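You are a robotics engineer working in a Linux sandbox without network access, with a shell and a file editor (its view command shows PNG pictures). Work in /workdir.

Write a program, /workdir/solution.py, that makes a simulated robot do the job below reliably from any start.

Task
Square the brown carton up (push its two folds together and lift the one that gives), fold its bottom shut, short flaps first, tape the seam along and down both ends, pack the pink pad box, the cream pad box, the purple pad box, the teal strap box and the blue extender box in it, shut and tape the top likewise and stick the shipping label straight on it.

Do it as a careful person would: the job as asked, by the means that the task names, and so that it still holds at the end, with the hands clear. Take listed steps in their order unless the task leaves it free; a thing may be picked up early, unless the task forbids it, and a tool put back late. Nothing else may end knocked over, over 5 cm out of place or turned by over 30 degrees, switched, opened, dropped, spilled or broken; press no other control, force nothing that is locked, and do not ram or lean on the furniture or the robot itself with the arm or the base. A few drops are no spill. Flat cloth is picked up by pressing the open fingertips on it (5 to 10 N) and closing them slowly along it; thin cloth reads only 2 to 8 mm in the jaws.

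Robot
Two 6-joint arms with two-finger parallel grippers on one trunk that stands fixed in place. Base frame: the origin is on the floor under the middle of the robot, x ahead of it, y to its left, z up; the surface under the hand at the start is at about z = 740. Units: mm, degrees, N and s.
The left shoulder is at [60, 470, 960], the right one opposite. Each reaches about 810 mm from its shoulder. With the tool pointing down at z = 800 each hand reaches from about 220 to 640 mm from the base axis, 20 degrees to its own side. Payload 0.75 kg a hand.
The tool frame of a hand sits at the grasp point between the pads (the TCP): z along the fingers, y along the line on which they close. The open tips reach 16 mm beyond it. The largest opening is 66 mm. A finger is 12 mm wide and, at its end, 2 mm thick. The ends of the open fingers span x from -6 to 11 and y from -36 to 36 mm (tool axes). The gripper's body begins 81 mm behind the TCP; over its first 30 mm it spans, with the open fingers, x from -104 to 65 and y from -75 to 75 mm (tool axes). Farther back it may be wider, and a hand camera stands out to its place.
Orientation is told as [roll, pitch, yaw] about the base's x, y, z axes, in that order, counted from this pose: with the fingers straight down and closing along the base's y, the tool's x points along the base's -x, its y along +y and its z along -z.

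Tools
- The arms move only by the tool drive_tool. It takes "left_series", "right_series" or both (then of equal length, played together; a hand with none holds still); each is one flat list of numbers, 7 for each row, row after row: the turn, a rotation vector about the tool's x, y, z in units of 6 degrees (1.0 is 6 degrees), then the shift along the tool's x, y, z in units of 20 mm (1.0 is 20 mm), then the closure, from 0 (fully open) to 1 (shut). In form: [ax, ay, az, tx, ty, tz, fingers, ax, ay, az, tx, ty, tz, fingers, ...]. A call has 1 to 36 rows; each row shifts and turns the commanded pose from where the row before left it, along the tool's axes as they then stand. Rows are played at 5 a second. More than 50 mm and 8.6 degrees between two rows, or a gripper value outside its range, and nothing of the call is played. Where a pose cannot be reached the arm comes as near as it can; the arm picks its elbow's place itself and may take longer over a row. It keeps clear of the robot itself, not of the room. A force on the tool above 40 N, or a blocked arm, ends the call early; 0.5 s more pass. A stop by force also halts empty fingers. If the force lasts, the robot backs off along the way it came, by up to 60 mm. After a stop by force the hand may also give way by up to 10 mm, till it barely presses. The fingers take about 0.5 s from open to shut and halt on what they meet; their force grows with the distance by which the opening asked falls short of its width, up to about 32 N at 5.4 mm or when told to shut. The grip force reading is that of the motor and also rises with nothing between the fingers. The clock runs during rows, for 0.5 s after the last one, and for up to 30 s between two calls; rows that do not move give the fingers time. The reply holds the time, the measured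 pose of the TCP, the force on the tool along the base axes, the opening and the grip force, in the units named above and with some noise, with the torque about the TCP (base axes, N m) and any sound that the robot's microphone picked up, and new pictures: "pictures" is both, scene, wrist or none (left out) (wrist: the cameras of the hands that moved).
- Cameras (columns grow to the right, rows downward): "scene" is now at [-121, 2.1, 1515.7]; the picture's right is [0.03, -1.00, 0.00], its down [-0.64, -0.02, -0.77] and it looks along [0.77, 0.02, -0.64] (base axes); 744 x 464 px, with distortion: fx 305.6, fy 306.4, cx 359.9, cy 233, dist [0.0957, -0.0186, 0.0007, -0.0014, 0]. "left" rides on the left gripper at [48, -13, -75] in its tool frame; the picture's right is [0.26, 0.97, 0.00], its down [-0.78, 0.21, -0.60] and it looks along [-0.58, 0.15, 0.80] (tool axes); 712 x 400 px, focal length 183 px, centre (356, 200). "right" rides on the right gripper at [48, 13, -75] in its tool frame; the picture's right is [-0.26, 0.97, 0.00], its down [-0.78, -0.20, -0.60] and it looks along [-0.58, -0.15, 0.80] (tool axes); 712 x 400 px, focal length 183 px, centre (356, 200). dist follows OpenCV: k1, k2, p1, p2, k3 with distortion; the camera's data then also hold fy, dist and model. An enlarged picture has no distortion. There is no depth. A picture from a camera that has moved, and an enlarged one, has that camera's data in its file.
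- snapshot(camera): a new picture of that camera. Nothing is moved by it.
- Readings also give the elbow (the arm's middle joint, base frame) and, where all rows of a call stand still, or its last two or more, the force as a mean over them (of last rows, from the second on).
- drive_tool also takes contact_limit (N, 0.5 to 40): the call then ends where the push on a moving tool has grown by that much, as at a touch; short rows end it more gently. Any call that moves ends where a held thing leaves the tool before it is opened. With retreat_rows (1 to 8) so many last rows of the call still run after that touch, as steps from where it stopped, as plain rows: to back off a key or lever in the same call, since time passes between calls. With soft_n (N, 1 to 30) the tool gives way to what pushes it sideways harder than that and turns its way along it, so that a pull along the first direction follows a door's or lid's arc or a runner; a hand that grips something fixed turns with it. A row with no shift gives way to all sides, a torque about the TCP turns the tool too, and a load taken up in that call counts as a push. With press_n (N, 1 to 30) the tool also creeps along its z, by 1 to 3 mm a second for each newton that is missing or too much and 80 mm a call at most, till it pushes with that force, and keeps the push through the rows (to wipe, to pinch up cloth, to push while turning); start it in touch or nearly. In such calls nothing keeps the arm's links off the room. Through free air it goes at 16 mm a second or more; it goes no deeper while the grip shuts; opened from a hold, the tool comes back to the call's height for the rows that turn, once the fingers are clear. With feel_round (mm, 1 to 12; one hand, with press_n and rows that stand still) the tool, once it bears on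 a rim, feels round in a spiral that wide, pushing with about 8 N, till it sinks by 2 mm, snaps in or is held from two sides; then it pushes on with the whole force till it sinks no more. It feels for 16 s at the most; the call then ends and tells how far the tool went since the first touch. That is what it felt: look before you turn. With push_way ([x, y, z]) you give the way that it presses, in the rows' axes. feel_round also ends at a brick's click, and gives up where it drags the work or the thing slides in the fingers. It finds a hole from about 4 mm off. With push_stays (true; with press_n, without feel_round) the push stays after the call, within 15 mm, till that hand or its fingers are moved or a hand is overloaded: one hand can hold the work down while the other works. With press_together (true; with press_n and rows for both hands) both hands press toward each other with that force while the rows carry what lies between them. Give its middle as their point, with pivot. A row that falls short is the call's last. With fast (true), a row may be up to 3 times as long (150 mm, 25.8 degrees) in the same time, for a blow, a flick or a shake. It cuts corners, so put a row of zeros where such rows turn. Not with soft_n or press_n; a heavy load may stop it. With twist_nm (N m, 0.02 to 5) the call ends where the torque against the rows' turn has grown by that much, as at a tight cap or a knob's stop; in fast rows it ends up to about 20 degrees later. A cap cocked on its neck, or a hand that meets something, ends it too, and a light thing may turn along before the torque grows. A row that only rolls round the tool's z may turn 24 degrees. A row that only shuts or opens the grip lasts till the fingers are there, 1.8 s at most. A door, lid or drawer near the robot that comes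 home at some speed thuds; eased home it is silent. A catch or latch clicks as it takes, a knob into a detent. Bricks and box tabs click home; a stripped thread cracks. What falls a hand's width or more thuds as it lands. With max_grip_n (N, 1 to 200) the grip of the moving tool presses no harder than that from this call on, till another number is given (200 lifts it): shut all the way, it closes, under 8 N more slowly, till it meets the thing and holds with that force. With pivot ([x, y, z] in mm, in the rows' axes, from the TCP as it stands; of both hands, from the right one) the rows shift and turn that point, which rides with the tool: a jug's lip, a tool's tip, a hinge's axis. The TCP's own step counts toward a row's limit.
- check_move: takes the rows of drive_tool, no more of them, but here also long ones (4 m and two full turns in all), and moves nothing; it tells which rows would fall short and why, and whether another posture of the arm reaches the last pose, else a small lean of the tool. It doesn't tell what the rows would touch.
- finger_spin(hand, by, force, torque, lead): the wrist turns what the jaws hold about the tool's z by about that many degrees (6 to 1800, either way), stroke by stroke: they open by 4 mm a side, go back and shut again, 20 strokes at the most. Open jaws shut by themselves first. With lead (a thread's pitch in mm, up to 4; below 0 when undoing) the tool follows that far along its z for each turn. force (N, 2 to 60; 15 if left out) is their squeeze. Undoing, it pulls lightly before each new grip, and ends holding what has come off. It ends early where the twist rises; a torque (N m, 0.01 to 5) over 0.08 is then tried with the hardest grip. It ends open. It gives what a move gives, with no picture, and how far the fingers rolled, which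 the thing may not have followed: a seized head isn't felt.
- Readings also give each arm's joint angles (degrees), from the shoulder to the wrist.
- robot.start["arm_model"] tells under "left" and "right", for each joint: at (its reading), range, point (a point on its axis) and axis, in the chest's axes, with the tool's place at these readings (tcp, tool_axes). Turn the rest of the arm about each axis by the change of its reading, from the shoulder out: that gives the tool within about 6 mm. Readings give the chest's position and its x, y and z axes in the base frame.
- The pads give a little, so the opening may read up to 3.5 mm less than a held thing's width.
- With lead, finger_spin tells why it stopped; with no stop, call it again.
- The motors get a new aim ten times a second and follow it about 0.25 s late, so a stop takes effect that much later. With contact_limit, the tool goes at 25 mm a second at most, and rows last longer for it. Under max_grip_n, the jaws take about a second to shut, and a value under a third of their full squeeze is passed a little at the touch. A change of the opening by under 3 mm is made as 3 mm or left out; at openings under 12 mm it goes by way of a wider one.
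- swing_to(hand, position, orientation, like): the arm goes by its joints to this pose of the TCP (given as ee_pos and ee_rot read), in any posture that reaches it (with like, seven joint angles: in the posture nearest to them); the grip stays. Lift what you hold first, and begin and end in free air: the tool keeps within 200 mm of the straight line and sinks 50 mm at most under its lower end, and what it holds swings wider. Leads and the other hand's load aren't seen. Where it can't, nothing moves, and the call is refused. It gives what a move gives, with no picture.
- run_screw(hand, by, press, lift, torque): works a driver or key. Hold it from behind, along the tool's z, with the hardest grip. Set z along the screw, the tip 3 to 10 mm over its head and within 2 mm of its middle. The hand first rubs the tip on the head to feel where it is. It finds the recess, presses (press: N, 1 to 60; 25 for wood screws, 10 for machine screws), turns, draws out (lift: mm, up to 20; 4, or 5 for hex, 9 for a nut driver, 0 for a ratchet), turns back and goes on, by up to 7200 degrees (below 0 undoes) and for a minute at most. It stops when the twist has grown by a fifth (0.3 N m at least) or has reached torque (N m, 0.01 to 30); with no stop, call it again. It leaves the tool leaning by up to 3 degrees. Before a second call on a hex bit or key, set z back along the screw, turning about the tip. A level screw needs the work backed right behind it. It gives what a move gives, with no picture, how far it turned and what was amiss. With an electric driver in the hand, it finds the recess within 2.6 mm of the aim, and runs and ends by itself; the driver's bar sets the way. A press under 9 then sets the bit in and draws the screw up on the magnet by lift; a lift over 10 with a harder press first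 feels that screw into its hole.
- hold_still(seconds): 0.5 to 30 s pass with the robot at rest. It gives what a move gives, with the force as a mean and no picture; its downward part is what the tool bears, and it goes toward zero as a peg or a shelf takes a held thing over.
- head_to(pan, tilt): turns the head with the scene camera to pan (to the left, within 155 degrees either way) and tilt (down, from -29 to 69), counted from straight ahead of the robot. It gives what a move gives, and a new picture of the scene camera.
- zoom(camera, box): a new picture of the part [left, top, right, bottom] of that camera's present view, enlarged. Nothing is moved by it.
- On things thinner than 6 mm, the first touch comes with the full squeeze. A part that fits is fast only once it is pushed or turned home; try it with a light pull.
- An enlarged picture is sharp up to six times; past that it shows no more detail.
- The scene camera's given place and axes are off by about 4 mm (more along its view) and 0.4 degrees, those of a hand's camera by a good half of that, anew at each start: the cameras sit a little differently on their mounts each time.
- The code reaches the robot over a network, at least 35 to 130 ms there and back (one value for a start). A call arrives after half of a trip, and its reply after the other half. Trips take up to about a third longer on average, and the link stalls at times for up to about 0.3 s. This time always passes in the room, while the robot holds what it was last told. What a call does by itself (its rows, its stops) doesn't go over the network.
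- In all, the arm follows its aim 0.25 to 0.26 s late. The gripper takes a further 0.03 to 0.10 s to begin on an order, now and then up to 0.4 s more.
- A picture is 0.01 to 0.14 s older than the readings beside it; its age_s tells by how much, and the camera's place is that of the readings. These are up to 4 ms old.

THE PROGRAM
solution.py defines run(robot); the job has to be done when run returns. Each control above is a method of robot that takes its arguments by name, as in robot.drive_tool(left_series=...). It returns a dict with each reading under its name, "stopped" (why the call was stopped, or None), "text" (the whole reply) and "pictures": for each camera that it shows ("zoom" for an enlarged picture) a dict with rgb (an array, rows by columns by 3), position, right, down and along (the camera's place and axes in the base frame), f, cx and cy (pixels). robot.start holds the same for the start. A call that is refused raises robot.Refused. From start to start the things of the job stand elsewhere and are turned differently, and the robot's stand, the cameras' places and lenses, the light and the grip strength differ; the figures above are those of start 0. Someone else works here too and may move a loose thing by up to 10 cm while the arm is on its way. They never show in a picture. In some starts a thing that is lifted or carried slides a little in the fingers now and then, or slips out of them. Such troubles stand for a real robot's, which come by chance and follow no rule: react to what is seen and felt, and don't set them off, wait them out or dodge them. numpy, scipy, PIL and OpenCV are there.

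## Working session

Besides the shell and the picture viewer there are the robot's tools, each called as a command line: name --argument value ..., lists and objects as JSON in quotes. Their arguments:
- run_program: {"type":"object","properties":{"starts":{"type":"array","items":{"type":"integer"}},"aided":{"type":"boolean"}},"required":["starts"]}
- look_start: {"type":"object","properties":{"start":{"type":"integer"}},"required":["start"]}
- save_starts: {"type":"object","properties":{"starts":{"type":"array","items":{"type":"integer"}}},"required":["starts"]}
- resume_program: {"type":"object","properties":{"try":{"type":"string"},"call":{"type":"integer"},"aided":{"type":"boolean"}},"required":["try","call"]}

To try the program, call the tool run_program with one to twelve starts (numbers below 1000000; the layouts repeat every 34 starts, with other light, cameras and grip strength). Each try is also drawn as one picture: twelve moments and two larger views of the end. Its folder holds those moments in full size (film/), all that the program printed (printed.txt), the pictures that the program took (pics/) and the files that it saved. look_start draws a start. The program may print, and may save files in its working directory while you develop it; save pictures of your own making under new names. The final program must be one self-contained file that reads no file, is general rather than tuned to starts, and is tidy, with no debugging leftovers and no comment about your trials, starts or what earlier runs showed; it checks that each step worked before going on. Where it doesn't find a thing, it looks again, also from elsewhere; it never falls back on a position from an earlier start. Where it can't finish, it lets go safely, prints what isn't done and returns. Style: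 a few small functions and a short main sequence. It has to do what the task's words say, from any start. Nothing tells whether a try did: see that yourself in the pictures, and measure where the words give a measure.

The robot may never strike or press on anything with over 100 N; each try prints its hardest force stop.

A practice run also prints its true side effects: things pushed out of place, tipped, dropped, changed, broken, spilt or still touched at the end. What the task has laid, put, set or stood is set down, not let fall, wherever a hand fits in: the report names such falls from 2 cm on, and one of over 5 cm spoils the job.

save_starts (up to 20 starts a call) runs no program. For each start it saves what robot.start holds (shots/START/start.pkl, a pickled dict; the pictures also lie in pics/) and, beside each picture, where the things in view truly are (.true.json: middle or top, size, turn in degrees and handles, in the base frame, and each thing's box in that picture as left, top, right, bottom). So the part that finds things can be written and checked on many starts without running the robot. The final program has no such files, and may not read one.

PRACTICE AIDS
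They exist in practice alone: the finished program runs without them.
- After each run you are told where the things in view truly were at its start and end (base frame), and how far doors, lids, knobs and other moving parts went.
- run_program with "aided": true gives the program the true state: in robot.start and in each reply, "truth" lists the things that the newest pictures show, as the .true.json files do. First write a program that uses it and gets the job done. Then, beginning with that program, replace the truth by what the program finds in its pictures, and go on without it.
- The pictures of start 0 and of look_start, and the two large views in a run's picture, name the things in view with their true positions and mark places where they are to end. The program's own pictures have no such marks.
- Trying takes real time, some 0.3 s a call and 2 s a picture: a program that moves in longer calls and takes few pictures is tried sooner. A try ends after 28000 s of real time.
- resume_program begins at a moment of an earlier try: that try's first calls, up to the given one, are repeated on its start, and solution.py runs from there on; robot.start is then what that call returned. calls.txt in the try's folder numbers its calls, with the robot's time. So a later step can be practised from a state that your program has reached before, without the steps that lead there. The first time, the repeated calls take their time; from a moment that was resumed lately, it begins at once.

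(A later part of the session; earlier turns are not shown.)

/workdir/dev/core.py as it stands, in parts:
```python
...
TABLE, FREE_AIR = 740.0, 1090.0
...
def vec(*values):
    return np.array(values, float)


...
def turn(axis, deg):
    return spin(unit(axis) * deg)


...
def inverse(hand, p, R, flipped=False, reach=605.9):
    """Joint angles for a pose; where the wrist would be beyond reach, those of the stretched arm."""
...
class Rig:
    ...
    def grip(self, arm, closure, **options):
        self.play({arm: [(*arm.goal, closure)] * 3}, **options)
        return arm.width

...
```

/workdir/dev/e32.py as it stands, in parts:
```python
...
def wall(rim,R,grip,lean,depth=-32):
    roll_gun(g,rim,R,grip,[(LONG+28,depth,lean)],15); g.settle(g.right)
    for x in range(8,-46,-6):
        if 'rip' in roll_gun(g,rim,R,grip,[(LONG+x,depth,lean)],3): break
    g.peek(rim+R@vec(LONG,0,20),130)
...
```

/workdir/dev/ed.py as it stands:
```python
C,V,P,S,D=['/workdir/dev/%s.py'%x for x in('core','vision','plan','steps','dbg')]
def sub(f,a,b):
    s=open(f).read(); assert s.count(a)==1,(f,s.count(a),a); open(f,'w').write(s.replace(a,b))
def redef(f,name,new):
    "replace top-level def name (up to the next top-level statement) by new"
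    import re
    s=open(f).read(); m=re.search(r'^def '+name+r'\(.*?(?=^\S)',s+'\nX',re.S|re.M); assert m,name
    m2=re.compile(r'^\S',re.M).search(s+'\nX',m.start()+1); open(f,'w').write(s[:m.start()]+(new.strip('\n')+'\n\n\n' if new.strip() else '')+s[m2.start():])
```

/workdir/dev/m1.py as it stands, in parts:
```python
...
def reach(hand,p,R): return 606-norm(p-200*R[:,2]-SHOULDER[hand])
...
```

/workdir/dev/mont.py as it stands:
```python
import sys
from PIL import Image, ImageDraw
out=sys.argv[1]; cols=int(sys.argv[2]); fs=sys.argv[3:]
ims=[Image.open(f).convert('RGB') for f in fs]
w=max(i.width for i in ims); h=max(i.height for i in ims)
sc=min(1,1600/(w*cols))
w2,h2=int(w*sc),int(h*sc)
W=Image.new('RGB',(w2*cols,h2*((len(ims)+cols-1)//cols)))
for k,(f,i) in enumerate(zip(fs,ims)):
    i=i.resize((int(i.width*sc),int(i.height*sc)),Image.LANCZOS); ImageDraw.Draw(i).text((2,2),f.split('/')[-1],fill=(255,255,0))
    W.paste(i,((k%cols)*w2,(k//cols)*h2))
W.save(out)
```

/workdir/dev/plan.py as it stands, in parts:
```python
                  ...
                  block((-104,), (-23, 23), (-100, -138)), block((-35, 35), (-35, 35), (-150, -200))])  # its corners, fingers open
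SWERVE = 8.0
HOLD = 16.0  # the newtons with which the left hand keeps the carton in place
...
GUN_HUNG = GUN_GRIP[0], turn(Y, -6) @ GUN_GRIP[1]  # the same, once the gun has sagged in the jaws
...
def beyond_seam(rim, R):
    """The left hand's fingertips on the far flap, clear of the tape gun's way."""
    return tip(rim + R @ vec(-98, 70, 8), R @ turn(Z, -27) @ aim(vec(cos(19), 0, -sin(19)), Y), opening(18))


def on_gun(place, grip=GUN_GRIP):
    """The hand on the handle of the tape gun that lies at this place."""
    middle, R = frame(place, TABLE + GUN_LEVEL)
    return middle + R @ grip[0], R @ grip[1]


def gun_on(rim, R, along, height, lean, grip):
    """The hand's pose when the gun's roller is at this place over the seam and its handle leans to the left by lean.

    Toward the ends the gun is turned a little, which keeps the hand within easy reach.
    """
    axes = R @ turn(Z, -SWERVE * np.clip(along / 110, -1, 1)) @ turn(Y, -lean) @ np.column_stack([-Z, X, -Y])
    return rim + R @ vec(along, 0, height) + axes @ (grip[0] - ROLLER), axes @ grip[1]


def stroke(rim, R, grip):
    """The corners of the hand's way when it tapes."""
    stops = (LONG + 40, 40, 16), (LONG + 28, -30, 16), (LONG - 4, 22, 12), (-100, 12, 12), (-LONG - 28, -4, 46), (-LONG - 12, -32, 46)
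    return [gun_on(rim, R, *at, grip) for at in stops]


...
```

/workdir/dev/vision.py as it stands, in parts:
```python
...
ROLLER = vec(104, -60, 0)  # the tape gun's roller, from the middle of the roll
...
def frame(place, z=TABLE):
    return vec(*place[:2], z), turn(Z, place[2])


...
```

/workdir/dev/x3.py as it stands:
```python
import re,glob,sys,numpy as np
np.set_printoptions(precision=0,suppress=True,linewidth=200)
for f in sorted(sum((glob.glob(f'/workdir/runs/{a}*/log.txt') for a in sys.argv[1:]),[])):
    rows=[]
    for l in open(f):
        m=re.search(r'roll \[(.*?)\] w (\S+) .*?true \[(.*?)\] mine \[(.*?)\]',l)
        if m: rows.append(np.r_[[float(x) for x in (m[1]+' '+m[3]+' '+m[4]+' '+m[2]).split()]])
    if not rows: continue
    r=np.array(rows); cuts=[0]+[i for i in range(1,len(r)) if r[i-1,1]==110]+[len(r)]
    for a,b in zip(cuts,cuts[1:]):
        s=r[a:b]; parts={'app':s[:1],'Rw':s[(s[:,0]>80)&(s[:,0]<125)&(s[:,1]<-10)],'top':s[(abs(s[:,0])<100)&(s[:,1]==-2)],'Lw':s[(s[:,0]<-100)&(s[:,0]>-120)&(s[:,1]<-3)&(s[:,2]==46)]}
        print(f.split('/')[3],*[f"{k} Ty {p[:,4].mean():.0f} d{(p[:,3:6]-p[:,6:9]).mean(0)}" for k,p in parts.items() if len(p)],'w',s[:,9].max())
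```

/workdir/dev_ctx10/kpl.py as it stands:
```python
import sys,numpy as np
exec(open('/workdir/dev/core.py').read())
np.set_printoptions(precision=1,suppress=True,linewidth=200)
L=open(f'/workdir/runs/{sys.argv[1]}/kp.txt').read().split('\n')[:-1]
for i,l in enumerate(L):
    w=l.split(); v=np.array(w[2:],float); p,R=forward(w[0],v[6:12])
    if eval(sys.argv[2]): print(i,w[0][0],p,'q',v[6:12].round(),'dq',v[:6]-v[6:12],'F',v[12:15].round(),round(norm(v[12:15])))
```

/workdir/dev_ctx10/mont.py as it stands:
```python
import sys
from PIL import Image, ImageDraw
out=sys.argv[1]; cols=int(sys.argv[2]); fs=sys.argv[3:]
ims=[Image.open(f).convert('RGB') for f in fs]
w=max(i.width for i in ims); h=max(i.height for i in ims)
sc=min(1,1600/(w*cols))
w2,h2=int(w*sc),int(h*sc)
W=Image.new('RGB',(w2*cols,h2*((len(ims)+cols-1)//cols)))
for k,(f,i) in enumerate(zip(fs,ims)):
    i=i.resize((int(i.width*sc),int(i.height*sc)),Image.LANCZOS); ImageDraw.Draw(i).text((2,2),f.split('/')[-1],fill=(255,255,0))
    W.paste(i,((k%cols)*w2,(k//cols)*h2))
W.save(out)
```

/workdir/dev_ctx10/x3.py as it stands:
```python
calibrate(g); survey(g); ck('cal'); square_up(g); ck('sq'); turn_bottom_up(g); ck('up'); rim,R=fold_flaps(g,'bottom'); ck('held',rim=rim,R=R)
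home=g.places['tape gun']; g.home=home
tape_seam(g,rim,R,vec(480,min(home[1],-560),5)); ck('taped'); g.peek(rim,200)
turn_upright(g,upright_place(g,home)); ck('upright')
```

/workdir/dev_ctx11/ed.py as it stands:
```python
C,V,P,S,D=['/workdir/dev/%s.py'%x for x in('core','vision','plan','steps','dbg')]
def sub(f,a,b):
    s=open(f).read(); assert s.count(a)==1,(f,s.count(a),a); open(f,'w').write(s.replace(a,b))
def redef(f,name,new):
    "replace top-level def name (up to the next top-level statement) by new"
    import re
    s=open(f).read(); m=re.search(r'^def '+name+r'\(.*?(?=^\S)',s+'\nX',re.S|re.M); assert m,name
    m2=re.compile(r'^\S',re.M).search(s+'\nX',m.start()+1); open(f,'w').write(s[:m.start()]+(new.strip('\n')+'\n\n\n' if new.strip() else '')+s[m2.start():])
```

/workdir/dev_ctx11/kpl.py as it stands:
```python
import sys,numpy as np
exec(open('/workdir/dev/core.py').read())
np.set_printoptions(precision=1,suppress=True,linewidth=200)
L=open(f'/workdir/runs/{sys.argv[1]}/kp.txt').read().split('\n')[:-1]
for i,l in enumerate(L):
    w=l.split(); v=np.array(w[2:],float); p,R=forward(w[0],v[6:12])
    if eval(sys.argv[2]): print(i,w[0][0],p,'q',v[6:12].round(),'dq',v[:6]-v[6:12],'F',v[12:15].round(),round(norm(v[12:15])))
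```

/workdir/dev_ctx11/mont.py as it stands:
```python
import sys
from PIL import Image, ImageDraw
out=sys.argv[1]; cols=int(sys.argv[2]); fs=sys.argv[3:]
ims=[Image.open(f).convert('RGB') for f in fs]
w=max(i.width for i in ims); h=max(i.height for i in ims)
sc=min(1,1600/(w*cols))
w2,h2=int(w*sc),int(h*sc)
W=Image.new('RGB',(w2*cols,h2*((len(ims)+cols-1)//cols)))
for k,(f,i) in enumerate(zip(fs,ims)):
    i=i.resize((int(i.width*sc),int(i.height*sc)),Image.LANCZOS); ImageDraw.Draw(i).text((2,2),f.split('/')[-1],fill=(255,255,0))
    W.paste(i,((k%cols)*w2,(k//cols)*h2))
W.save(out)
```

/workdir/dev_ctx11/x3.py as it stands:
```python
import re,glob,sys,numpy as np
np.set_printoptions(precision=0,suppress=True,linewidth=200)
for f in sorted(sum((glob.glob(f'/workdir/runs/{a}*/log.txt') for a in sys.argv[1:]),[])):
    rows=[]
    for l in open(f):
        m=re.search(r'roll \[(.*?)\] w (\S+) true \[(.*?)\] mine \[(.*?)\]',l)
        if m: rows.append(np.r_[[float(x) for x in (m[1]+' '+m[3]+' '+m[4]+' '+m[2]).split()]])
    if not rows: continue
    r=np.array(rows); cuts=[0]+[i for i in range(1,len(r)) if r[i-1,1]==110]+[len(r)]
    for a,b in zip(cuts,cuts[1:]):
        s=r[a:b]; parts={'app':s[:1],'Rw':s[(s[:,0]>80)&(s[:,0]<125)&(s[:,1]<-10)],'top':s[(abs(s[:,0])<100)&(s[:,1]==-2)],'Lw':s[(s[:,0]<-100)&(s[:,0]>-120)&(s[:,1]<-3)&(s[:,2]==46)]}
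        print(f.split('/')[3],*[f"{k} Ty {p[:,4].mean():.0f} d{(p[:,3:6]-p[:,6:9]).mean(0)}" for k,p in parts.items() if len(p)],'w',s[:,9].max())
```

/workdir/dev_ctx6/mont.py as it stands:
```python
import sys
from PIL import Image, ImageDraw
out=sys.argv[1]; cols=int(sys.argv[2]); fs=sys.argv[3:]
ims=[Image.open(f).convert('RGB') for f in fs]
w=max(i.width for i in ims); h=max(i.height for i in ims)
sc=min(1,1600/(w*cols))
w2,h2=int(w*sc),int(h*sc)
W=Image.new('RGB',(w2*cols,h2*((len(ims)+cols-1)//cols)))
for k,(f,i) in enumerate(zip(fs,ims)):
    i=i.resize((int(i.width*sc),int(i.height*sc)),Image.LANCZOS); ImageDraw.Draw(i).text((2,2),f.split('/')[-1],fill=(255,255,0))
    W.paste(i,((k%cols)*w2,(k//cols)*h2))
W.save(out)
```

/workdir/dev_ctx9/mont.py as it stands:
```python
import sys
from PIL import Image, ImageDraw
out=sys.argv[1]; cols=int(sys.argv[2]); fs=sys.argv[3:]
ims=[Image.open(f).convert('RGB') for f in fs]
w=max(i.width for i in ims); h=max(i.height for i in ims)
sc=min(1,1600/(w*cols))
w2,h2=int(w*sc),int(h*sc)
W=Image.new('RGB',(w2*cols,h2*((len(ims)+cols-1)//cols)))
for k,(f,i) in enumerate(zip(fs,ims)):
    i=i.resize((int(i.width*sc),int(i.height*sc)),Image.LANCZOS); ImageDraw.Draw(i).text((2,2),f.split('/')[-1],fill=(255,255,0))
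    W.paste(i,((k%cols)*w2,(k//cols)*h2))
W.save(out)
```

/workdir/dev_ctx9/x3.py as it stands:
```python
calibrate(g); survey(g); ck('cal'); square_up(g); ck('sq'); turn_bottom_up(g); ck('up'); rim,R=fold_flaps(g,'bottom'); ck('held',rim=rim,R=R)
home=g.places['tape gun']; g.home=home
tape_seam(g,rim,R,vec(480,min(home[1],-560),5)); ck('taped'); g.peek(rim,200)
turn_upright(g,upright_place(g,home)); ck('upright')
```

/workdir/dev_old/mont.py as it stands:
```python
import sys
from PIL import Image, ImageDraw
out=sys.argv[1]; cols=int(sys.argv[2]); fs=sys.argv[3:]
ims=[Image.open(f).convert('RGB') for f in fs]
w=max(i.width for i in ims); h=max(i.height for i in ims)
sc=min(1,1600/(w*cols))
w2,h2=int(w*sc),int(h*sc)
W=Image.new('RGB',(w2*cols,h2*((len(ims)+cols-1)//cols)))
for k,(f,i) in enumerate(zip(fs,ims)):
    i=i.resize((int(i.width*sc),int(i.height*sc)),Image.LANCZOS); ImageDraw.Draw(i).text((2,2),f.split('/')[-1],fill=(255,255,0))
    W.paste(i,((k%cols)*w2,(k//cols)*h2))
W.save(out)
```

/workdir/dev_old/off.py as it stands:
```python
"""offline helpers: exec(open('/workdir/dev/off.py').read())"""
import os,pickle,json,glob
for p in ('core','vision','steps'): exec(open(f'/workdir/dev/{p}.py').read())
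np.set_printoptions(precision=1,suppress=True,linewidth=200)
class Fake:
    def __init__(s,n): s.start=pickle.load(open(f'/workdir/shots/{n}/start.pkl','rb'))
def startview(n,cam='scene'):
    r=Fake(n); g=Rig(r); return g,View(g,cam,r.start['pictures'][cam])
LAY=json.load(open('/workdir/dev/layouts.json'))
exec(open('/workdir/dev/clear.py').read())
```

```bash
cd /workdir; python3 dev/x3.py 074 080 081 082 083 | cut -c1-190; for s in 1 21 23 24 27 8; do echo == $s; grep -h "grip \[\|at gun" runs/083_start$s/log.txt | head -6 | cut -c1-120; done
```

```text
074_start10 app Ty -6 d[ 1. -7. -6.] Rw Ty -2 d[16. -5. -2.] top Ty -2 d[12. -5. -2.] Lw Ty -5 d[-14.  -5. -19.] w 23.0
074_start10 app Ty -9 d[ 0. -8. -3.] Rw Ty -2 d[12. -4. -2.] top Ty -2 d[ 6. -5. -3.] Lw Ty -2 d[ 0. -5. -5.] w 22.3
074_start10 app Ty -7 d[ 2. -8. -4.] Rw Ty -4 d[ 2. -7. -6.] w 22.0
074_start13 app Ty 0 d[-2. -1. -4.] Rw Ty 3 d[12.  2. -2.] top Ty 2 d[10. -1.  1.] Lw Ty -1 d[ 3. -3. -3.] w 22.6
074_start13 app Ty -2 d[-2. -3. -5.] Rw Ty 0 d[18. -1. -2.] top Ty 2 d[ 8. -1. -1.] Lw Ty -4 d[ 0. -6. -6.] w 23.8
074_start15 app Ty -7 d[-5. -8. -4.] Rw Ty -4 d[14. -6. -0.] top Ty -4 d[ 4. -7. -3.] Lw Ty -9 d[ -1. -10. -11.] w 23.2
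074_start15 app Ty -6 d[-2. -7. -5.] Rw Ty -5 d[-1. -8. -4.] w 21.9
074_start21 app Ty -7 d[ 2. -8. -5.] Rw Ty -1 d[22. -3. -2.] top Ty 8 d[30.  5.  3.] Lw Ty 11 d[41.  7. 25.] w 36.3
074_start21 app Ty -9 d[ 0. -9. -2.] Rw Ty -8 d[  0. -10.  -2.] w 22.0
074_start32 app Ty -4 d[ 2. -5. -1.] Rw Ty -4 d[21. -8.  4.] top Ty -2 d[12. -4.  2.] Lw Ty -3 d[ 3. -4. -2.] w 23.6
074_start33 app Ty -7 d[-2. -9. -4.] Rw Ty -3 d[12. -6. -1.] top Ty -4 d[ 7. -6. -1.] Lw Ty -8 d[  0. -10.  -4.] w 22.6
074_start33 app Ty -9 d[-2. -9. -4.] Rw Ty -28 d[  9. -30.   3.] w 23.0
081_start27 app Ty 2 d[-3. -1. -3.] Rw Ty 9 d[14.  3. -3.] w 24.3
082_start27 app Ty 1 d[-4. -2. -3.] Rw Ty 9 d[12.  3. -3.] w 23.8
083_start1 app Ty -9 d[-6. -9. -2.] Rw Ty 8 d[ 6.  6. -2.] top Ty 18 d[ 6. 15. -3.] Lw Ty 13 d[ 2. 12.  3.] w 22.6
083_start1 app Ty -6 d[-5. -6. -2.] Rw Ty 7 d[ 6.  7. -2.] top Ty 19 d[ 6. 16. -2.] Lw Ty 14 d[ 2. 15.  4.] w 22.9
083_start1 app Ty -7 d[-7. -6. -3.] Rw Ty 6 d[ 5.  8. -2.] top Ty 24 d[18. 22.  0.] Lw Ty 20 d[ 1. 15.  4.] w 23.7
083_start1 app Ty -8 d[-9. -6. -2.] Rw Ty 4 d[ 3.  5. -3.] top Ty 21 d[13. 19. -1.] Lw Ty 14 d[ 2. 13.  4.] w 23.3
083_start1 app Ty -5 d[-8. -5. -3.] Rw Ty 6 d[ 4.  8. -3.] top Ty 15 d[ 3. 13. -4.] Lw Ty 12 d[-3. 13. -0.] w 22.6
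083_start21 app Ty -10 d[  3. -10.  -2.] Rw Ty -4 d[16. -6.  0.] top Ty 0 d[12. -3. -3.] Lw Ty -16 d[-15. -20. -16.] w 23.4
083_start21 app Ty -10 d[ -1. -10.  -1.] Rw Ty -8 d[ 17. -10.   1.] top Ty 2 d[45.  1.  4.] Lw Ty -103 d[  16. -108.    9.] w 37.2
083_start21 app Ty -13 d[  2. -12.   0.] Rw Ty -4 d[20. -6.  2.] top Ty 7 d[28.  5.  1.] Lw Ty 27 d[25. 16. 19.] w 27.7
083_start21 app Ty -12 d[  0. -12.  -1.] Rw Ty -9 d[20. -9.  2.] top Ty -3 d[32. -5.  2.] Lw Ty -13 d[ 29. -25.  23.] w 26.8
083_start21 app Ty -11 d[ 2. -9.  0.] Rw Ty 9 d[22.  8.  0.] top Ty 16 d[32. 14.  2.] Lw Ty 32 d[23. 20. 16.] w 26.4
083_start23 app Ty -5 d[ 1. -4. -4.] Rw Ty 5 d[14.  2. -2.] top Ty 7 d[ 9.  5. -4.] Lw Ty -1 d[ 7. -1. -1.] w 22.3
083_start24 app Ty 1 d[-3.  0. -2.] Rw Ty 12 d[10. 11. -2.] top Ty 25 d[ 9. 22. -3.] Lw Ty 12 d[ 3. 10. -2.] w 22.6
083_start24 app Ty -1 d[-2. -1. -2.] Rw Ty 16 d[ 8. 15. -2.] top Ty 24 d[23. 21. -1.] Lw Ty 3 d[ 3.  5. -5.] w 24.2
083_start24 app Ty -9 d[-4.  0. -2.] Rw Ty 16 d[22. 11. -2.] top Ty 59 d[10. 49. -0.] Lw Ty 61 d[14. 54. 15.] w 30.4
083_start24 app Ty -6 d[-5.  1. -3.] Rw Ty 12 d[25.  6. -1.] top Ty 59 d[10. 50. -1.] Lw Ty 58 d[16. 51. 16.] w 30.4
083_start24 app Ty -8 d[-5. -1. -3.] Rw Ty 12 d[26.  8. -2.] top Ty 60 d[11. 50. -0.] Lw Ty 66 d[27. 60. 31.] w 34.3
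083_start27 app Ty -1 d[-5. -1. -2.] Rw Ty 25 d[14. 22. -2.] top Ty 35 d[11. 32. -2.] Lw Ty 14 d[ 4. 13. -3.] w 23.7
083_start27 app Ty 2 d[-3.  1. -2.] Rw Ty 20 d[20. 18. -1.] w 25.0
083_start8 app Ty -1 d[-2.  0. -1.] Rw Ty 21 d[17. 19. -1.] top Ty 32 d[14. 30. -2.] Lw Ty 26 d[ 4. 23.  0.] w 23.1
083_start8 app Ty -2 d[-1. -2. -2.] Rw Ty 15 d[17. 14. -1.] top Ty 32 d[15. 29. -2.] Lw Ty 27 d[ 5. 26.  0.] w 23.1
083_start8 app Ty -1 d[-3. -1. -1.] Rw Ty 14 d[16. 14. -1.] top Ty 32 d[16. 29. -2.] Lw Ty 27 d[ 5. 25. -0.] w 23.1
083_start8 app Ty -1 d[-1. -2. -1.] Rw Ty 18 d[19. 18. -0.] top Ty 30 d[13. 28. -2.] Lw Ty 25 d[ 4. 24. -1.] w 23.1
083_start8 app Ty -3 d[ 0. -4. -1.] Rw Ty 18 d[18. 18. -0.] top Ty 24 d[30. 22.  1.] Lw Ty 5 d[ 6.  3. -5.] w 24.5
== 1
[189]   at gun pivot -0.0 O-err [-6.1  1.2  0.7] w 45.9 
[193]   grip [-4.4  1.4 -0.7  0.  -4.7 -0.5] 0.75 pivot 0.5 O-err [-6.3  0.8  0.1] w 21.8 
[199]   grip [ 3.5 -1.9 -0.7  0.6 -0.4  0.6] 0.63 pivot 0.7 O-err [ 1.7 -4.7  6. ] w 21.8 
[261]   grip [-7.2 -0.2 -0.4 -3.7 -7.  -3.3] 0.67 pivot 0.7 O-err [-4.1  1.5 -1.6] w 22.6 
[317]   at gun pivot -0.1 O-err [-6.6  0.6  0.4] w 45.9 
[321]   grip [-0.9  1.1 -1.1 -0.2 -3.9 -0.2] 0.70 pivot 0.0 O-err [-5.   1.4 -1.1] w 21.8 
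== 21
[193]   at gun pivot -0.0 O-err [-7.7 -4.6  0.4] w 46.0 
[197]   grip [-3.4  0.7 -1.6 -0.6 -2.9 -0.5] 0.77 pivot 0.9 O-err [-8.8 -4.1 -0.2] w 21.9 
[202]   grip [ 2.1  1.5  1.   0.8 -0.3  0.5] 0.60 pivot 0.8 O-err [2.7 1.4 8.3] w 21.9 
[260]   grip [-7.6 -0.2 -0.6 -0.3  3.2 -0.1] 0.70 pivot 0.4 O-err [-8.7 -5.   0.1] w 21.9 
[738]   at gun pivot -0.0 O-err [-5.7 -3.4  0. ] w 45.4 
[742]   grip [-5.6  0.7 -1.5 -0.4 -3.1 -0.1] 0.77 pivot 0.4 O-err [-9.  -5.1 -0.5] w 21.9 
== 23
[202]   at gun pivot -0.6 O-err [-8.6 14.9 -0.7] w 45.8 
[230]   at gun pivot -0.0 O-err [ 1.3 -5.3  0.4] w 45.8 
[234]   grip [-5.5  0.2  0.1  0.1 -5.8 -0.3] 0.75 pivot 0.4 O-err [-1.8 -3.5  0.4] w 21.8 
[240]   grip [ 4.4  1.8  1.9  0.3 -4.4  0.2] 0.58 pivot 1.5 O-err [5.1 1.8 0.5] w 21.6 
[299]   grip [-5.3 -3.3  5.2 -1.3 -4.4 -0.8] 0.68 pivot 0.7 O-err [-0.3 -5.7 -1.5] w 21.6 
== 24
[199]   at gun pivot -0.4 O-err [ 0.   1.8 -0.8] w 45.6 
[203]   grip [-0.9  0.4 -0.1  0.7 -5.2 -0.6] 0.79 pivot 0.7 O-err [-0.3  1.   1.3] w 21.8 
[209]   grip [ 1.3 -0.1  0.1 -0.2 -0.1 -0. ] 0.55 pivot 0.3 O-err [ 1.  -4.6  0.4] w 21.8 
[271]   grip [-9.1  0.1 -1.   0.3  0.8 -0.1] 0.68 pivot 0.8 O-err [1.1 1.  0.7] w 21.8 
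[331]   at gun pivot 0.3 O-err [ 4.6 -0.6  1.8] w 45.6 
[335]   grip [-5.3  0.8 -1.7  0.7 -4.9 -0.7] 0.75 pivot -0.2 O-err [0.8 1.7 0.5] w 21.8 
== 27
[260]   at gun pivot 0.5 O-err [6.6 0.6 2.8] w 45.8 
[264]   grip [-5.5  1.8 -2.4  0.4 -4.3 -0.3] 0.74 pivot 0.4 O-err [0.3 3.5 1.5] w 21.8 
[269]   grip [ 3.8 -2.5 -0.7 -0.2 -0.6  0.1] 0.59 pivot 0.5 O-err [ 1.7 -4.  -0.8] w 21.8 
[331]   grip [-8.5  2.8 -4.2  0.3  3.1 -0.2] 0.69 pivot 0.3 O-err [2.5 2.6 0.2] w 21.8 
[388]   at gun pivot -0.0 O-err [ 4.6  2.8 -1.6] w 45.9 
[392]   grip [-1.6  0.7  0.3  0.  -6.9 -0.2] 0.80 pivot 0.6 O-err [2.8 0.5 0.3] w 21.8 
== 8
[208]   at gun pivot 0.4 O-err [ 1.7 -4.5  2.5] w 45.6 
[212]   grip [-3.5  1.7 -2.1  0.7 -3.7 -0.2] 0.72 pivot 0.3 O-err [ 0.  -1.9  0.6] w 21.8 
[217]   grip [-2.6 -3.1 -1.8  0.3  0.   0. ] 0.55 pivot 0.2 O-err [ 0.3 -0.4  0.7] w 21.8 
[280]   grip [-3.4  1.7 -2.5  1.   2.4 -1. ] 0.69 pivot 0.4 O-err [ 0.2 -0.8  1.5] w 21.8 
[336]   at gun pivot -0.3 O-err [-2.  -6.1 -0.7] w 45.9 
[340]   grip [ 1.9  1.  -0.1  0.8 -5.7 -0.2] 0.75 pivot 0.7 O-err [ 0.3 -1.9  1.4] w 21.8 
```

```bash
cd /workdir; cat dev/off.py dev/m4.py; ls runs/083_start8; grep -n "zoom" runs/083_start8/calls.txt | sed -n 28,42p | cut -c1-120; ls runs/083_start8/pics | sed -n 60,110p | tr '\n' ' '
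```

```text
"""offline helpers: exec(open('/workdir/dev/off.py').read())"""
import os,pickle,json,glob
for p in ('core','vision','plan'): exec(open(f'/workdir/dev/{p}.py').read())
np.set_printoptions(precision=1,suppress=True,linewidth=200)
note=print
class Fake:
    def __init__(s,n): s.start=pickle.load(open(f'/workdir/shots/{n}/start.pkl','rb'))
def startview(n,cam='scene'):
    r=Fake(n); g=Rig(r); return g,View(g,cam,r.start['pictures'][cam])
LAY=json.load(open('/workdir/dev/layouts.json')); LAY=[LAY[str(i)] for i in range(34)]
exec(open('/workdir/dev/clear.py').read())
class FakeRig:
    def __init__(s,n): s.edge=json.load(open('/workdir/dev/lay2.json'))[n]['edge']; s.places={k:np.array(v,float) for k,v in json.load(open('/workdir/dev/lay2.json'))[n]['places'].items()}

def state(g): return ''
def loadview(run,pic,ck='cal',ckrun=None):
    d=pickle.load(open(f'/workdir/runs/{ckrun or run}/ck_{ck}.pkl','rb'))[0]
    g=Rig(Fake(0)); g.scene_errors=d['scene_errors']; g.white=d['white']; g.places=d['places']; g.edge=d['edge']
    j=json.load(open(f'/workdir/runs/{run}/pics/{pic}.json')); j['rgb']=cv2.imread(f'/workdir/runs/{run}/pics/{pic}.png')[:,:,::-1].copy()
    return g,j
def draw(view,solids,name='/workdir/view/a.png'):
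    im=np.ascontiguousarray(view.rgb[:,:,::-1]); im=cv2.resize(im,None,fx=2,fy=2); b,n=outline(view,solids)
    for p in view.project(b@np.vstack(solids)): cv2.circle(im,tuple(int(c) for c in np.round((p+.5)*2-.5)),1,(0,255,0),-1)
    cv2.imwrite(name,im)
def drawfit(view,name,place,out,solids=None):
    t=Target(view,SHAPES[name][0]); S=placed(solids or SHAPES[name][1],*place); im=np.ascontiguousarray(view.rgb[:,:,::-1])
    im[t.layers[...,1]>.5]=im[t.layers[...,1]>.5]//2+(60,0,60)
    b,n=outline(view,S)
    for p in view.project(b@np.vstack(S)): cv2.circle(im,tuple(int(c) for c in np.round(p)),2,(0,0,255),-1)
    b,n,seen,k=find_edges(t,S,4); m=((view.project(b@np.vstack(S))-seen)*n).sum(1)
    for p,e in zip(view.project(b@np.vstack(S)),m): cv2.circle(im,tuple(int(c) for c in np.round(p)),2,(0,255,0) if abs(e)<2.5 else (0,255,255),-1)
    cv2.imwrite(out,im)
def loadck(run,ck,pic):
    d,st=pickle.load(open(f'/workdir/runs/{run}/ck_{ck}.pkl','rb')); g,j=loadview(run,pic,ck)
    for h in HANDS: g.arms[h].__dict__.update(d['_arms'][h])
    g.truth=d['truth']; return g,View(g,'scene',j),st
def overlay(t,S,out,scale=1.6,reach=4):
    view=t.view; im=np.ascontiguousarray(view.rgb[:,:,::-1]); im=cv2.resize(im,None,fx=scale,fy=scale); at=lambda p:tuple(int(c) for c in np.round((p+.5)*scale-.5))
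    b,n=outline(view,S)
    for p in view.project(b@np.vstack(S)): cv2.circle(im,at(p),1,(255,0,0),-1)
    b,n,seen,k=find_edges(t,S,reach); m=((view.project(b@np.vstack(S))-seen)*n).sum(1)
    for p,e in zip(view.project(b@np.vstack(S)),m): cv2.circle(im,at(p),2,(0,255,0) if abs(e)<2.5 else (0,255,255),-1)
    cv2.imwrite(out,im)
def held_gun(arm, grip):
    p, R = arm.pose
    return p - R @ grip[1].T @ grip[0], R @ grip[1].T
exec(open('/workdir/dev/off.py').read())
def disc(x,y,r,zs,angles=range(0,360,15)): return np.array([(x+r*cos(a),y+r*sin(a),z) for a in angles for z in zs])
def whole(): 
    W=(-22,26)
    return [disc(0,0,54,W),gun_parts()[1],np.vstack([disc(0,0,54,W,[26]),disc(104,-60,13,W,[206])]),disc(104,-60,13,W,range(206,341,15))]
g,v,st=loadck('081_start27','wall','314_zoom')
t=Target(v,'tape'); t.layers=np.maximum(t.layers,Target(v,'red').layers)
overlay(t,moved(whole(),*held_gun(g.right,st['grip'])),'/workdir/view/a.png',2)
O,A=held_gun(g.right,st['grip'])
for px in ((523,788),(560,722),(592,642),(620,560),(652,475)):
    p=v.onto((np.array(px)+.5)/2-.5,900)[0]; e=(v.eye-O)@A; d=(p-v.eye)@A; print(px,e+d*(-27-e[2])/d[2])
calls.txt
ck_calibrate.pkl
ck_calibrate.txt
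ck_held_bottom++++.pkl
ck_held_bottom++++.txt
ck_held_bottom+++.pkl
ck_held_bottom+++.txt
ck_held_bottom++.pkl
ck_held_bottom++.txt
ck_held_bottom+.pkl
ck_held_bottom+.txt
ck_held_bottom.pkl
ck_held_bottom.txt
ck_square_up.pkl
ck_square_up.txt
ck_survey.pkl
ck_survey.txt
ck_turn_bottom_up.pkl
ck_turn_bottom_up.txt
film
film.png
kp.txt
log.txt
pics
printed.txt
solution.py
177:177 246.6 s zoom
193:193 269.4 s zoom
194:194 269.6 s zoom
195:195 269.8 s zoom
212:212 295.2 s zoom
217:217 300.6 s zoom
218:218 300.9 s zoom
229:229 315.9 s zoom
245:245 334.0 s zoom
280:280 394.6 s zoom
294:294 414.9 s zoom
295:295 415.1 s zoom
296:296 415.4 s zoom
320:320 443.4 s zoom
321:321 443.9 s zoom
083_zoom.png 114_zoom.json 114_zoom.png 130_zoom.json 130_zoom.png 131_zoom.json 131_zoom.png 132_zoom.json 132_zoom.png 148_zoom.json 148_zoom.png 159_zoom.json 159_zoom.png 174_zoom.json 174_zoom.png 175_zoom.json 175_zoom.png 176_zoom.json 176_zoom.png 186_zoom.json 186_zoom.png 208_zoom.json 208_zoom.png 226_zoom.json 226_zoom.png 227_zoom.json 227_zoom.png 228_zoom.json 228_zoom.png 230_right.json 230_right.png 236_right.json 236_right.png 247_zoom.json 247_zoom.png 252_zoom.json 252_zoom.png 253_zoom.json 253_zoom.png 265_zoom.json 265_zoom.png 282_zoom.json 282_zoom.png 320_zoom.json 320_zoom.png 335_zoom.json 335_zoom.png 336_zoom.json 336_zoom.png 337_zoom.json 337_zoom.png 
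```

```bash
cd /workdir; python3 dev/mont.py view/a.png 2 runs/083_start8/pics/{252,253,265,282}_zoom.png
```

```text
(no output)
```

View /workdir/view/a.png

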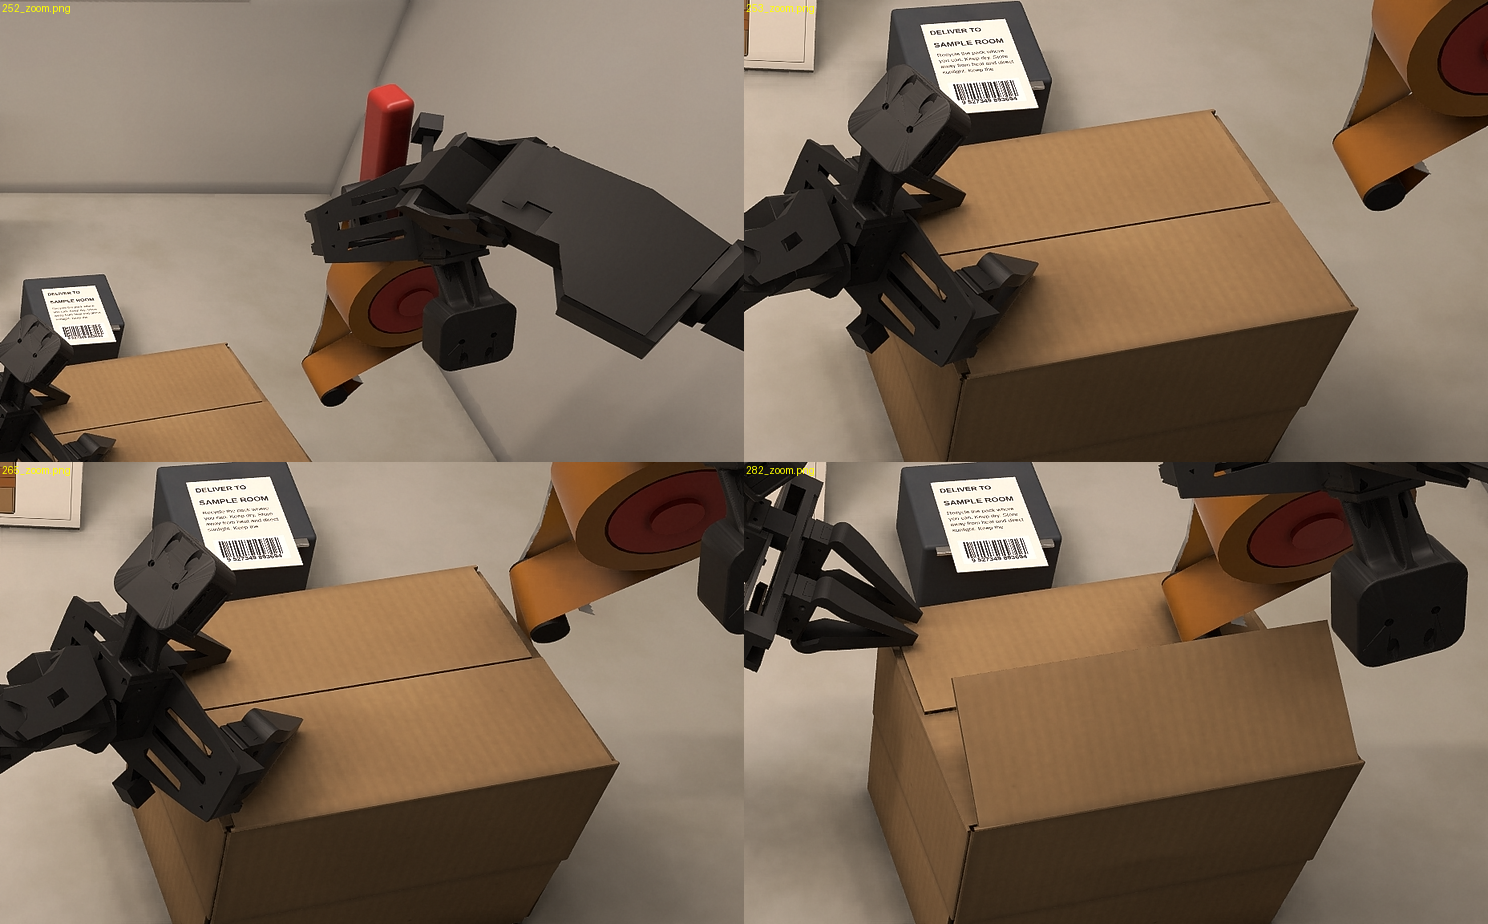

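```bash
cd /workdir; cat dev/m1.py dev/m7.py
```

```text
exec(open('/workdir/dev/off.py').read())
def reach(hand,p,R): return 606-norm(p-200*R[:,2]-SHOULDER[hand])
def sl(hand,poses,fl):
    best=(999,'')
    for P in poses:
        q=inverse(hand,*P[:2],fl); m=np.minimum(q-JOINT_RANGE[0],JOINT_RANGE[1]-q); m[2]=min(m[2],reach(hand,*P[:2])/1.5-3); m[4]=min(m[4],abs(q[4])-5)
        if m.min()<best[0]: best=(m.min(),str(m.argmin()+1))
    return best
def cf(hand,poses):
    a=[sl(hand,poses,f) for f in(False,True)]; k=int(a[1][0]>a[0][0]); return a[k][0],a[k][1]+'nf'[k]
for height in (187.5,104.5):
  for yaw in (-64,-72,-80):
    print('height',height,'yaw',yaw,'  cells: gun / left hold / left flaps / right flaps')
    for x in (340,380):
        s=''
        for y in (-160,-190,-220,-250,-280):
            rim,R=frame(vec(x,y,yaw),TABLE+height)
            gun=cf('right',stroke(rim,R,GUN_HUNG))
            lh=cf('left',[beyond_seam(rim,R)])
            o=[]
            for hand in HANDS:
                last = [near_flap(rim, R, 0), near_flap(rim, R, 90)] if hand == "left" else [far_flap(rim, R, 25), far_flap(rim, R, 90)]
                o.append(cf(hand,last + [short_flap(hand, rim, R, 105), long_flap(hand, rim, R, 0, 40, 100), long_flap(hand, rim, R, 50, 40, 0)]))
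            s+=' | '+' '.join(f'{a:3.0f}:{b}' for a,b in (gun,lh,*o))
        print(x,s)
exec(open('/workdir/dev/off.py').read())
note=lambda *a:None
import sys
for n in eval(sys.argv[1]):
    g=FakeRig(n); g.gun_home=g.places['tape gun'].copy(); out=[]
    b=bottom_up_place(g); p=b-vec(8,0,3)
    m=[*closing_margins(g,p,187.5),*clasp_margins(g,p,(-50,DEEP+FLAP+15),(55,DEEP+FLAP))]
    g.places['tape gun']=vec(480,min(g.gun_home[1],-560),5); u=upright_place(g); q=u-vec(8,0,3)
    k=[*closing_margins(g,q,104.5),*clasp_margins(g,q,(-34,WIDE+55),(55,DEEP+37)),*gun_margins(q,108,g.gun_home),comfort("right",[in_slot(name,q,up) for name in("pink","purple") for up in(0,215)])]
    N='edge up foot gun gunq3 lhold gunfoot gunhand lflap rflap lroom lease rroom rease homefoot homehand slot'.split()
    low=lambda m:' '.join(f'{N[i]}={m[i]:.0f}' for i in np.argsort(m)[:4])
    print(n,p,low(m),'|',q,low(k),flush=True)
```

```bash
cd /workdir; cat > dev/m8.py <<'E'
exec(open('/workdir/dev/off.py').read())
SWERVE=0
for height in (187.5,104.5):
  for yaw in (-66,-72,-78,-84):
    print('h',height,'yaw',yaw,'cells: q6 at Rwall / q3 at (-28,-4,46) / q3 at wall(-12,-32,46) / left hold q3')
    for x in (340,380,420):
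        s=''
        for y in (-170,-200,-230,-260):
            rim,R=frame(vec(x,y,yaw),TABLE+height); st=stroke(rim,R,GUN_HUNG)
            q=[inverse('right',*p,True) for p in st]
            s+=f" | {q[1][5]:4.0f} {min(abs(a[4]) for a in q):3.0f} {q[4][2]:3.0f} {q[5][2]:3.0f} L{inverse('left',*beyond_seam(rim,R)[:2])[2]:3.0f}"
        print(x,s)
E
python3 dev/m8.py
```

```text
h 187.5 yaw -66 cells: q6 at Rwall / q3 at (-28,-4,46) / q3 at wall(-12,-32,46) / left hold q3
340  |   30  37  34  50 L 95 |   21  34  53  64 L 89 |    8  32  66  75 L 82 |   -7  30  77  85 L 74
380  |   23  33  33  49 L 87 |   14  31  53  63 L 80 |    2  29  66  74 L 73 |  -12  28  76  84 L 64
420  |   17  31  28  47 L 77 |    8  29  50  61 L 70 |   -4  27  64  73 L 62 |  -17  26  74  82 L 51
h 187.5 yaw -72 cells: q6 at Rwall / q3 at (-28,-4,46) / q3 at wall(-12,-32,46) / left hold q3
340  |   42  44  13  30 L 87 |   34  41  35  51 L 81 |   25  38  54  65 L 73 |   12  35  67  76 L 64
380  |   36  39  13  25 L 78 |   29  36  32  49 L 70 |   19  33  52  63 L 62 |    7  31  65  74 L 52
420  |   31  36  13  13 L 66 |   23  33  25  45 L 58 |   14  30  49  60 L 47 |    2  28  62  72 L 31
h 187.5 yaw -78 cells: q6 at Rwall / q3 at (-28,-4,46) / q3 at wall(-12,-32,46) / left hold q3
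340  |   51  52  13  13 L 78 |   45  49  13  33 L 70 |   38  45  38  53 L 61 |   28  41  55  66 L 51
380  |   46  46  13  13 L 66 |   41  43  13  26 L 58 |   33  39  33  50 L 47 |   23  36  52  63 L 30
420  |   42  42  13  13 L 51 |   36  39  13  13 L 39 |   29  36  22  44 L 13 |   19  33  47  59 L 13
h 187.5 yaw -84 cells: q6 at Rwall / q3 at (-28,-4,46) / q3 at wall(-12,-32,46) / left hold q3
340  |   59  60  13  13 L 65 |   55  57  13  13 L 57 |   48  53  13  37 L 45 |   40  49  40  55 L 26
380  |   55  54  13  13 L 51 |   50  51  13  13 L 38 |   44  47  13  29 L 13 |   36  43  34  50 L 13
420  |   51  49  13  13 L 23 |   46  46  13  13 L 13 |   40  42  13  13 L 13 |   33  39  20  44 L 13
h 104.5 yaw -66 cells: q6 at Rwall / q3 at (-28,-4,46) / q3 at wall(-12,-32,46) / left hold q3
340  |   56  25  50  60 L 96 |   48  21  64  72 L 89 |   34  16  76  83 L 82 |    9  13  85  92 L 74
380  |   51  21  50  59 L 87 |   42  17  64  72 L 81 |   27  13  75  82 L 73 |   -1  10  85  91 L 64
420  |   43  18  47  57 L 77 |   34  15  62  70 L 70 |   17  11  74  80 L 62 |  -11   9  83  89 L 52
h 104.5 yaw -72 cells: q6 at Rwall / q3 at (-28,-4,46) / q3 at wall(-12,-32,46) / left hold q3
340  |   65  34  28  45 L 88 |   59  29  51  61 L 81 |   50  24  65  73 L 73 |   36  19  76  83 L 64
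380  |   61  29  24  43 L 78 |   55  24  49  59 L 71 |   47  20  64  71 L 62 |   33  15  75  82 L 52
420  |   56  25  13  38 L 66 |   50  21  45  56 L 58 |   42  17  61  69 L 47 |   27  13  72  79 L 32
h 104.5 yaw -78 cells: q6 at Rwall / q3 at (-28,-4,46) / q3 at wall(-12,-32,46) / left hold q3
340  |   72  42  13  13 L 78 |   67  38  32  47 L 70 |   61  33  53  62 L 62 |   51  28  66  74 L 51
380  |   68  37  13  13 L 66 |   64  32  25  44 L 58 |   58  28  49  60 L 47 |   50  23  64  72 L 31
420  |   64  32  13  13 L 51 |   61  28  13  37 L 40 |   55  24  44  55 L 13 |   47  19  60  68 L 13
h 104.5 yaw -84 cells: q6 at Rwall / q3 at (-28,-4,46) / q3 at wall(-12,-32,46) / left hold q3
340  |   78  50  13  13 L 66 |   74  47  13  25 L 57 |   69  42  36  50 L 46 |   62  37  55  64 L 27
380  |   74  45  13  13 L 51 |   71  41  13  13 L 39 |   67  36  28  45 L 13 |   60  31  50  60 L 13
420  |   71  40  13  13 L 24 |   68  36  13  13 L 13 |   64  32  13  37 L 13 |   59  27  44  55 L 13
```

```bash
cd /workdir; cat > dev/m9.py <<'E'
exec(open('/workdir/dev/off.py').read())
SWERVE=0
np.set_printoptions(precision=0)
for height in (187.5,104.5):
  for pl in ((360,-210,-70),(360,-250,-76)):
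    rim,R=frame(vec(*pl),TABLE+height); print(height,pl)
    for p in stroke(rim,R,GUN_HUNG): print('   ',inverse('right',*p,False),inverse('right',*p,True))
print([inverse('right',*on_gun(vec(480,-560,5)),f) for f in (0,1)])
E
python3 dev/m9.py; python3 dev/kpl.py 083_start8 "w[0]=='right' and 128<i<135"
```

```text
187.5 (360, -210, -70)
    [  28.  -26.  113.  -23.   46. -170.] [ 28. -26. 113. 157. -46.  10.]
    [  31.  -25.  125.  -34.   35. -156.] [ 31. -25. 125. 146. -35.  24.]
    [  34.  -25.  115.  -26.   45. -161.] [ 34. -25. 115. 154. -45.  19.]
    [  71.   -2.   94.  -48.   66. -123.] [ 71.  -2.  94. 132. -66.  57.]
    [  86.   40.   48.  -64.   97. -142.] [ 86.  40.  48. 116. -97.  38.]
    [  85.   36.   60.  -63.   93. -135.] [ 85.  36.  60. 117. -93.  45.]
187.5 (360, -250, -76)
    [  23.  -31.  116.  -24.   48. -170.] [ 23. -31. 116. 156. -48.  10.]
    [  26.  -30.  129.  -34.   37. -156.] [ 26. -30. 129. 146. -37.  24.]
    [  29.  -30.  119.  -27.   47. -160.] [ 29. -30. 119. 153. -47.  20.]
    [  69.   -5.   98.  -49.   69. -120.] [ 69.  -5.  98. 131. -69.  60.]
    [  83.   37.   54.  -63.   98. -139.] [ 83.  37.  54. 117. -98.  41.]
    [  82.   34.   65.  -62.   94. -132.] [ 82.  34.  65. 118. -94.  48.]
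104.5 (360, -210, -70)
    [  28.  -25.  128.  -33.   31. -158.] [ 28. -25. 128. 147. -31.  22.]
    [  31.  -19.  137.  -58.   22. -129.] [ 31. -19. 137. 122. -22.  51.]
    [  34.  -23.  129.  -38.   31. -146.] [ 34. -23. 129. 142. -31.  34.]
    [  71.    1.  107.  -55.   56. -109.] [ 71.   1. 107. 125. -56.  71.]
    [  86.   42.   60.  -63.   91. -129.] [ 86.  42.  60. 117. -91.  51.]
    [  85.   41.   68.  -63.   87. -124.] [ 85.  41.  68. 117. -87.  56.]
104.5 (360, -250, -76)
    [  23.  -30.  132.  -33.   33. -158.] [ 23. -30. 132. 147. -33.  22.]
    [  26.  -24.  142.  -57.   24. -130.] [ 26. -24. 142. 123. -24.  50.]
    [  29.  -28.  133.  -38.   33. -146.] [ 29. -28. 133. 142. -33.  34.]
    [  69.   -2.  111.  -55.   59. -106.] [ 69.  -2. 111. 125. -59.  74.]
    [  83.   40.   65.  -62.   92. -126.] [ 83.  40.  65. 118. -92.  54.]
    [  82.   38.   73.  -62.   88. -121.] [ 82.  38.  73. 118. -88.  59.]
[array([ -30.,   22.,  138.,  116.,   21., -147.]), array([-30.,  22., 138., -64., -21.,  33.])]
129 r [ 584.2 -355.9 1250.2] q [  1.   0.  96. -71. -35.  37.] dq [ 0.2 -2.2  0.1  0.4  0.5  0.1] F [16. -2.  4.] 17
130 r [ 570.8 -413.6 1254.7] q [  6.  -9. 100. -56.  -1.  32.] dq [ 0.3 -1.9 -0.1  5.7  0.5 -5.4] F [14.  2.  2.] 14
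131 r [ 504.2 -443.  1197.3] q [ 12. -17. 104. -35.  33.  22.] dq [-0.  -1.9  0.3  0.6 -0.1 -0.4] F [14.  2.  6.] 15
132 r [ 381.8 -426.7 1126. ] q [ 17. -26. 109. -17.  67.  14.] dq [ 0.2 -1.5  0.3  0.1  0.2  0.1] F [12.  3.  6.] 13
133 r [ 218.8 -398.3 1099. ] q [ 22. -34. 113.   2. 102.   7.] dq [ 0.1 -1.2  0.2  0.3  0.3 -0.2] F [10.  3.  8.] 13
```

```bash
cd /workdir; python3 - <<'E'
exec(open('dev/ed.py').read())
redef(P,'gun_on','''def gun_on(rim, R, along, height, lean, grip):
    """The hand's pose when the gun's roller is at this place over the seam and its handle leans to the left by lean.

    A handle that leans far is also tipped toward the robot, which keeps the hand within easy reach.
    """
    axes = R @ turn(X, np.interp(lean, [25, 46], [0, TIPPED])) @ turn(Y, -lean) @ np.column_stack([-Z, X, -Y])
    return rim + R @ vec(along, 0, height) + axes @ (grip[0] - ROLLER), axes @ grip[1]
''')
sub(P,'SWERVE = 8.0','TIPPED = 8.0')
E
cat > dev/m8.py <<'E'
exec(open('/workdir/dev/off.py').read())
import sys
TIPPED=float(sys.argv[1])
for height in (187.5,104.5):
  for yaw in (-66,-72,-78):
    print('h',height,'yaw',yaw,'cells: nf q6 at right / flipped q5 at left / q3 at (-28,-4,46) / left hold q3')
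    for x in (340,380):
        s=''
        for y in (-170,-200,-230,-260):
            rim,R=frame(vec(x,y,yaw),TABLE+height); st=stroke(rim,R,GUN_HUNG)
            q=[inverse('right',*p,True) for p in st]
            s+=f" | {min(a[5] for a in q[:3])-180:4.0f} {min(a[4] for a in q):4.0f} {q[4][2]:3.0f} L{inverse('left',*beyond_seam(rim,R)[:2])[2]:3.0f}"
        print(x,s)
E
python3 dev/m8.py 8
```

```text
h 187.5 yaw -66 cells: nf q6 at right / flipped q5 at left / q3 at (-28,-4,46) / left hold q3
340  | -165  -98  48 L 95 | -173  -96  62 L 89 | -184  -94  74 L 82 | -196  -93  83 L 74
380  | -171  -94  49 L 87 | -179  -92  63 L 80 | -188  -90  74 L 73 | -199  -89  84 L 64
h 187.5 yaw -72 cells: nf q6 at right / flipped q5 at left / q3 at (-28,-4,46) / left hold q3
340  | -153 -105  21 L 87 | -160 -101  48 L 81 | -170  -99  62 L 73 | -181  -97  74 L 64
380  | -159 -102  18 L 78 | -166  -97  47 L 70 | -175  -95  62 L 62 | -185  -93  73 L 52
h 187.5 yaw -78 cells: nf q6 at right / flipped q5 at left / q3 at (-28,-4,46) / left hold q3
340  | -143 -109  13 L 78 | -149 -107  24 L 70 | -157 -103  49 L 61 | -167 -101  63 L 51
380  | -148 -105  13 L 66 | -154 -105  15 L 58 | -162 -100  47 L 47 | -171  -97  61 L 30
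h 104.5 yaw -66 cells: nf q6 at right / flipped q5 at left / q3 at (-28,-4,46) / left hold q3
340  | -151  -93  59 L 96 | -162  -91  71 L 89 | -176  -90  81 L 82 | -193  -88  91 L 74
380  | -158  -89  59 L 87 | -169  -87  71 L 81 | -182  -86  82 L 73 | -198  -84  91 L 64
h 104.5 yaw -72 cells: nf q6 at right / flipped q5 at left / q3 at (-28,-4,46) / left hold q3
340  | -139  -99  42 L 88 | -147  -96  59 L 81 | -158  -94  71 L 73 | -173  -92  81 L 64
380  | -144  -95  41 L 78 | -152  -92  58 L 71 | -163  -90  70 L 62 | -177  -88  81 L 52
h 104.5 yaw -78 cells: nf q6 at right / flipped q5 at left / q3 at (-28,-4,46) / left hold q3
340  | -129 -107  13 L 78 | -135 -101  43 L 70 | -144  -98  59 L 62 | -155  -96  71 L 51
380  | -133 -103  13 L 66 | -140  -98  40 L 58 | -148  -95  58 L 47 | -159  -92  70 L 31
```

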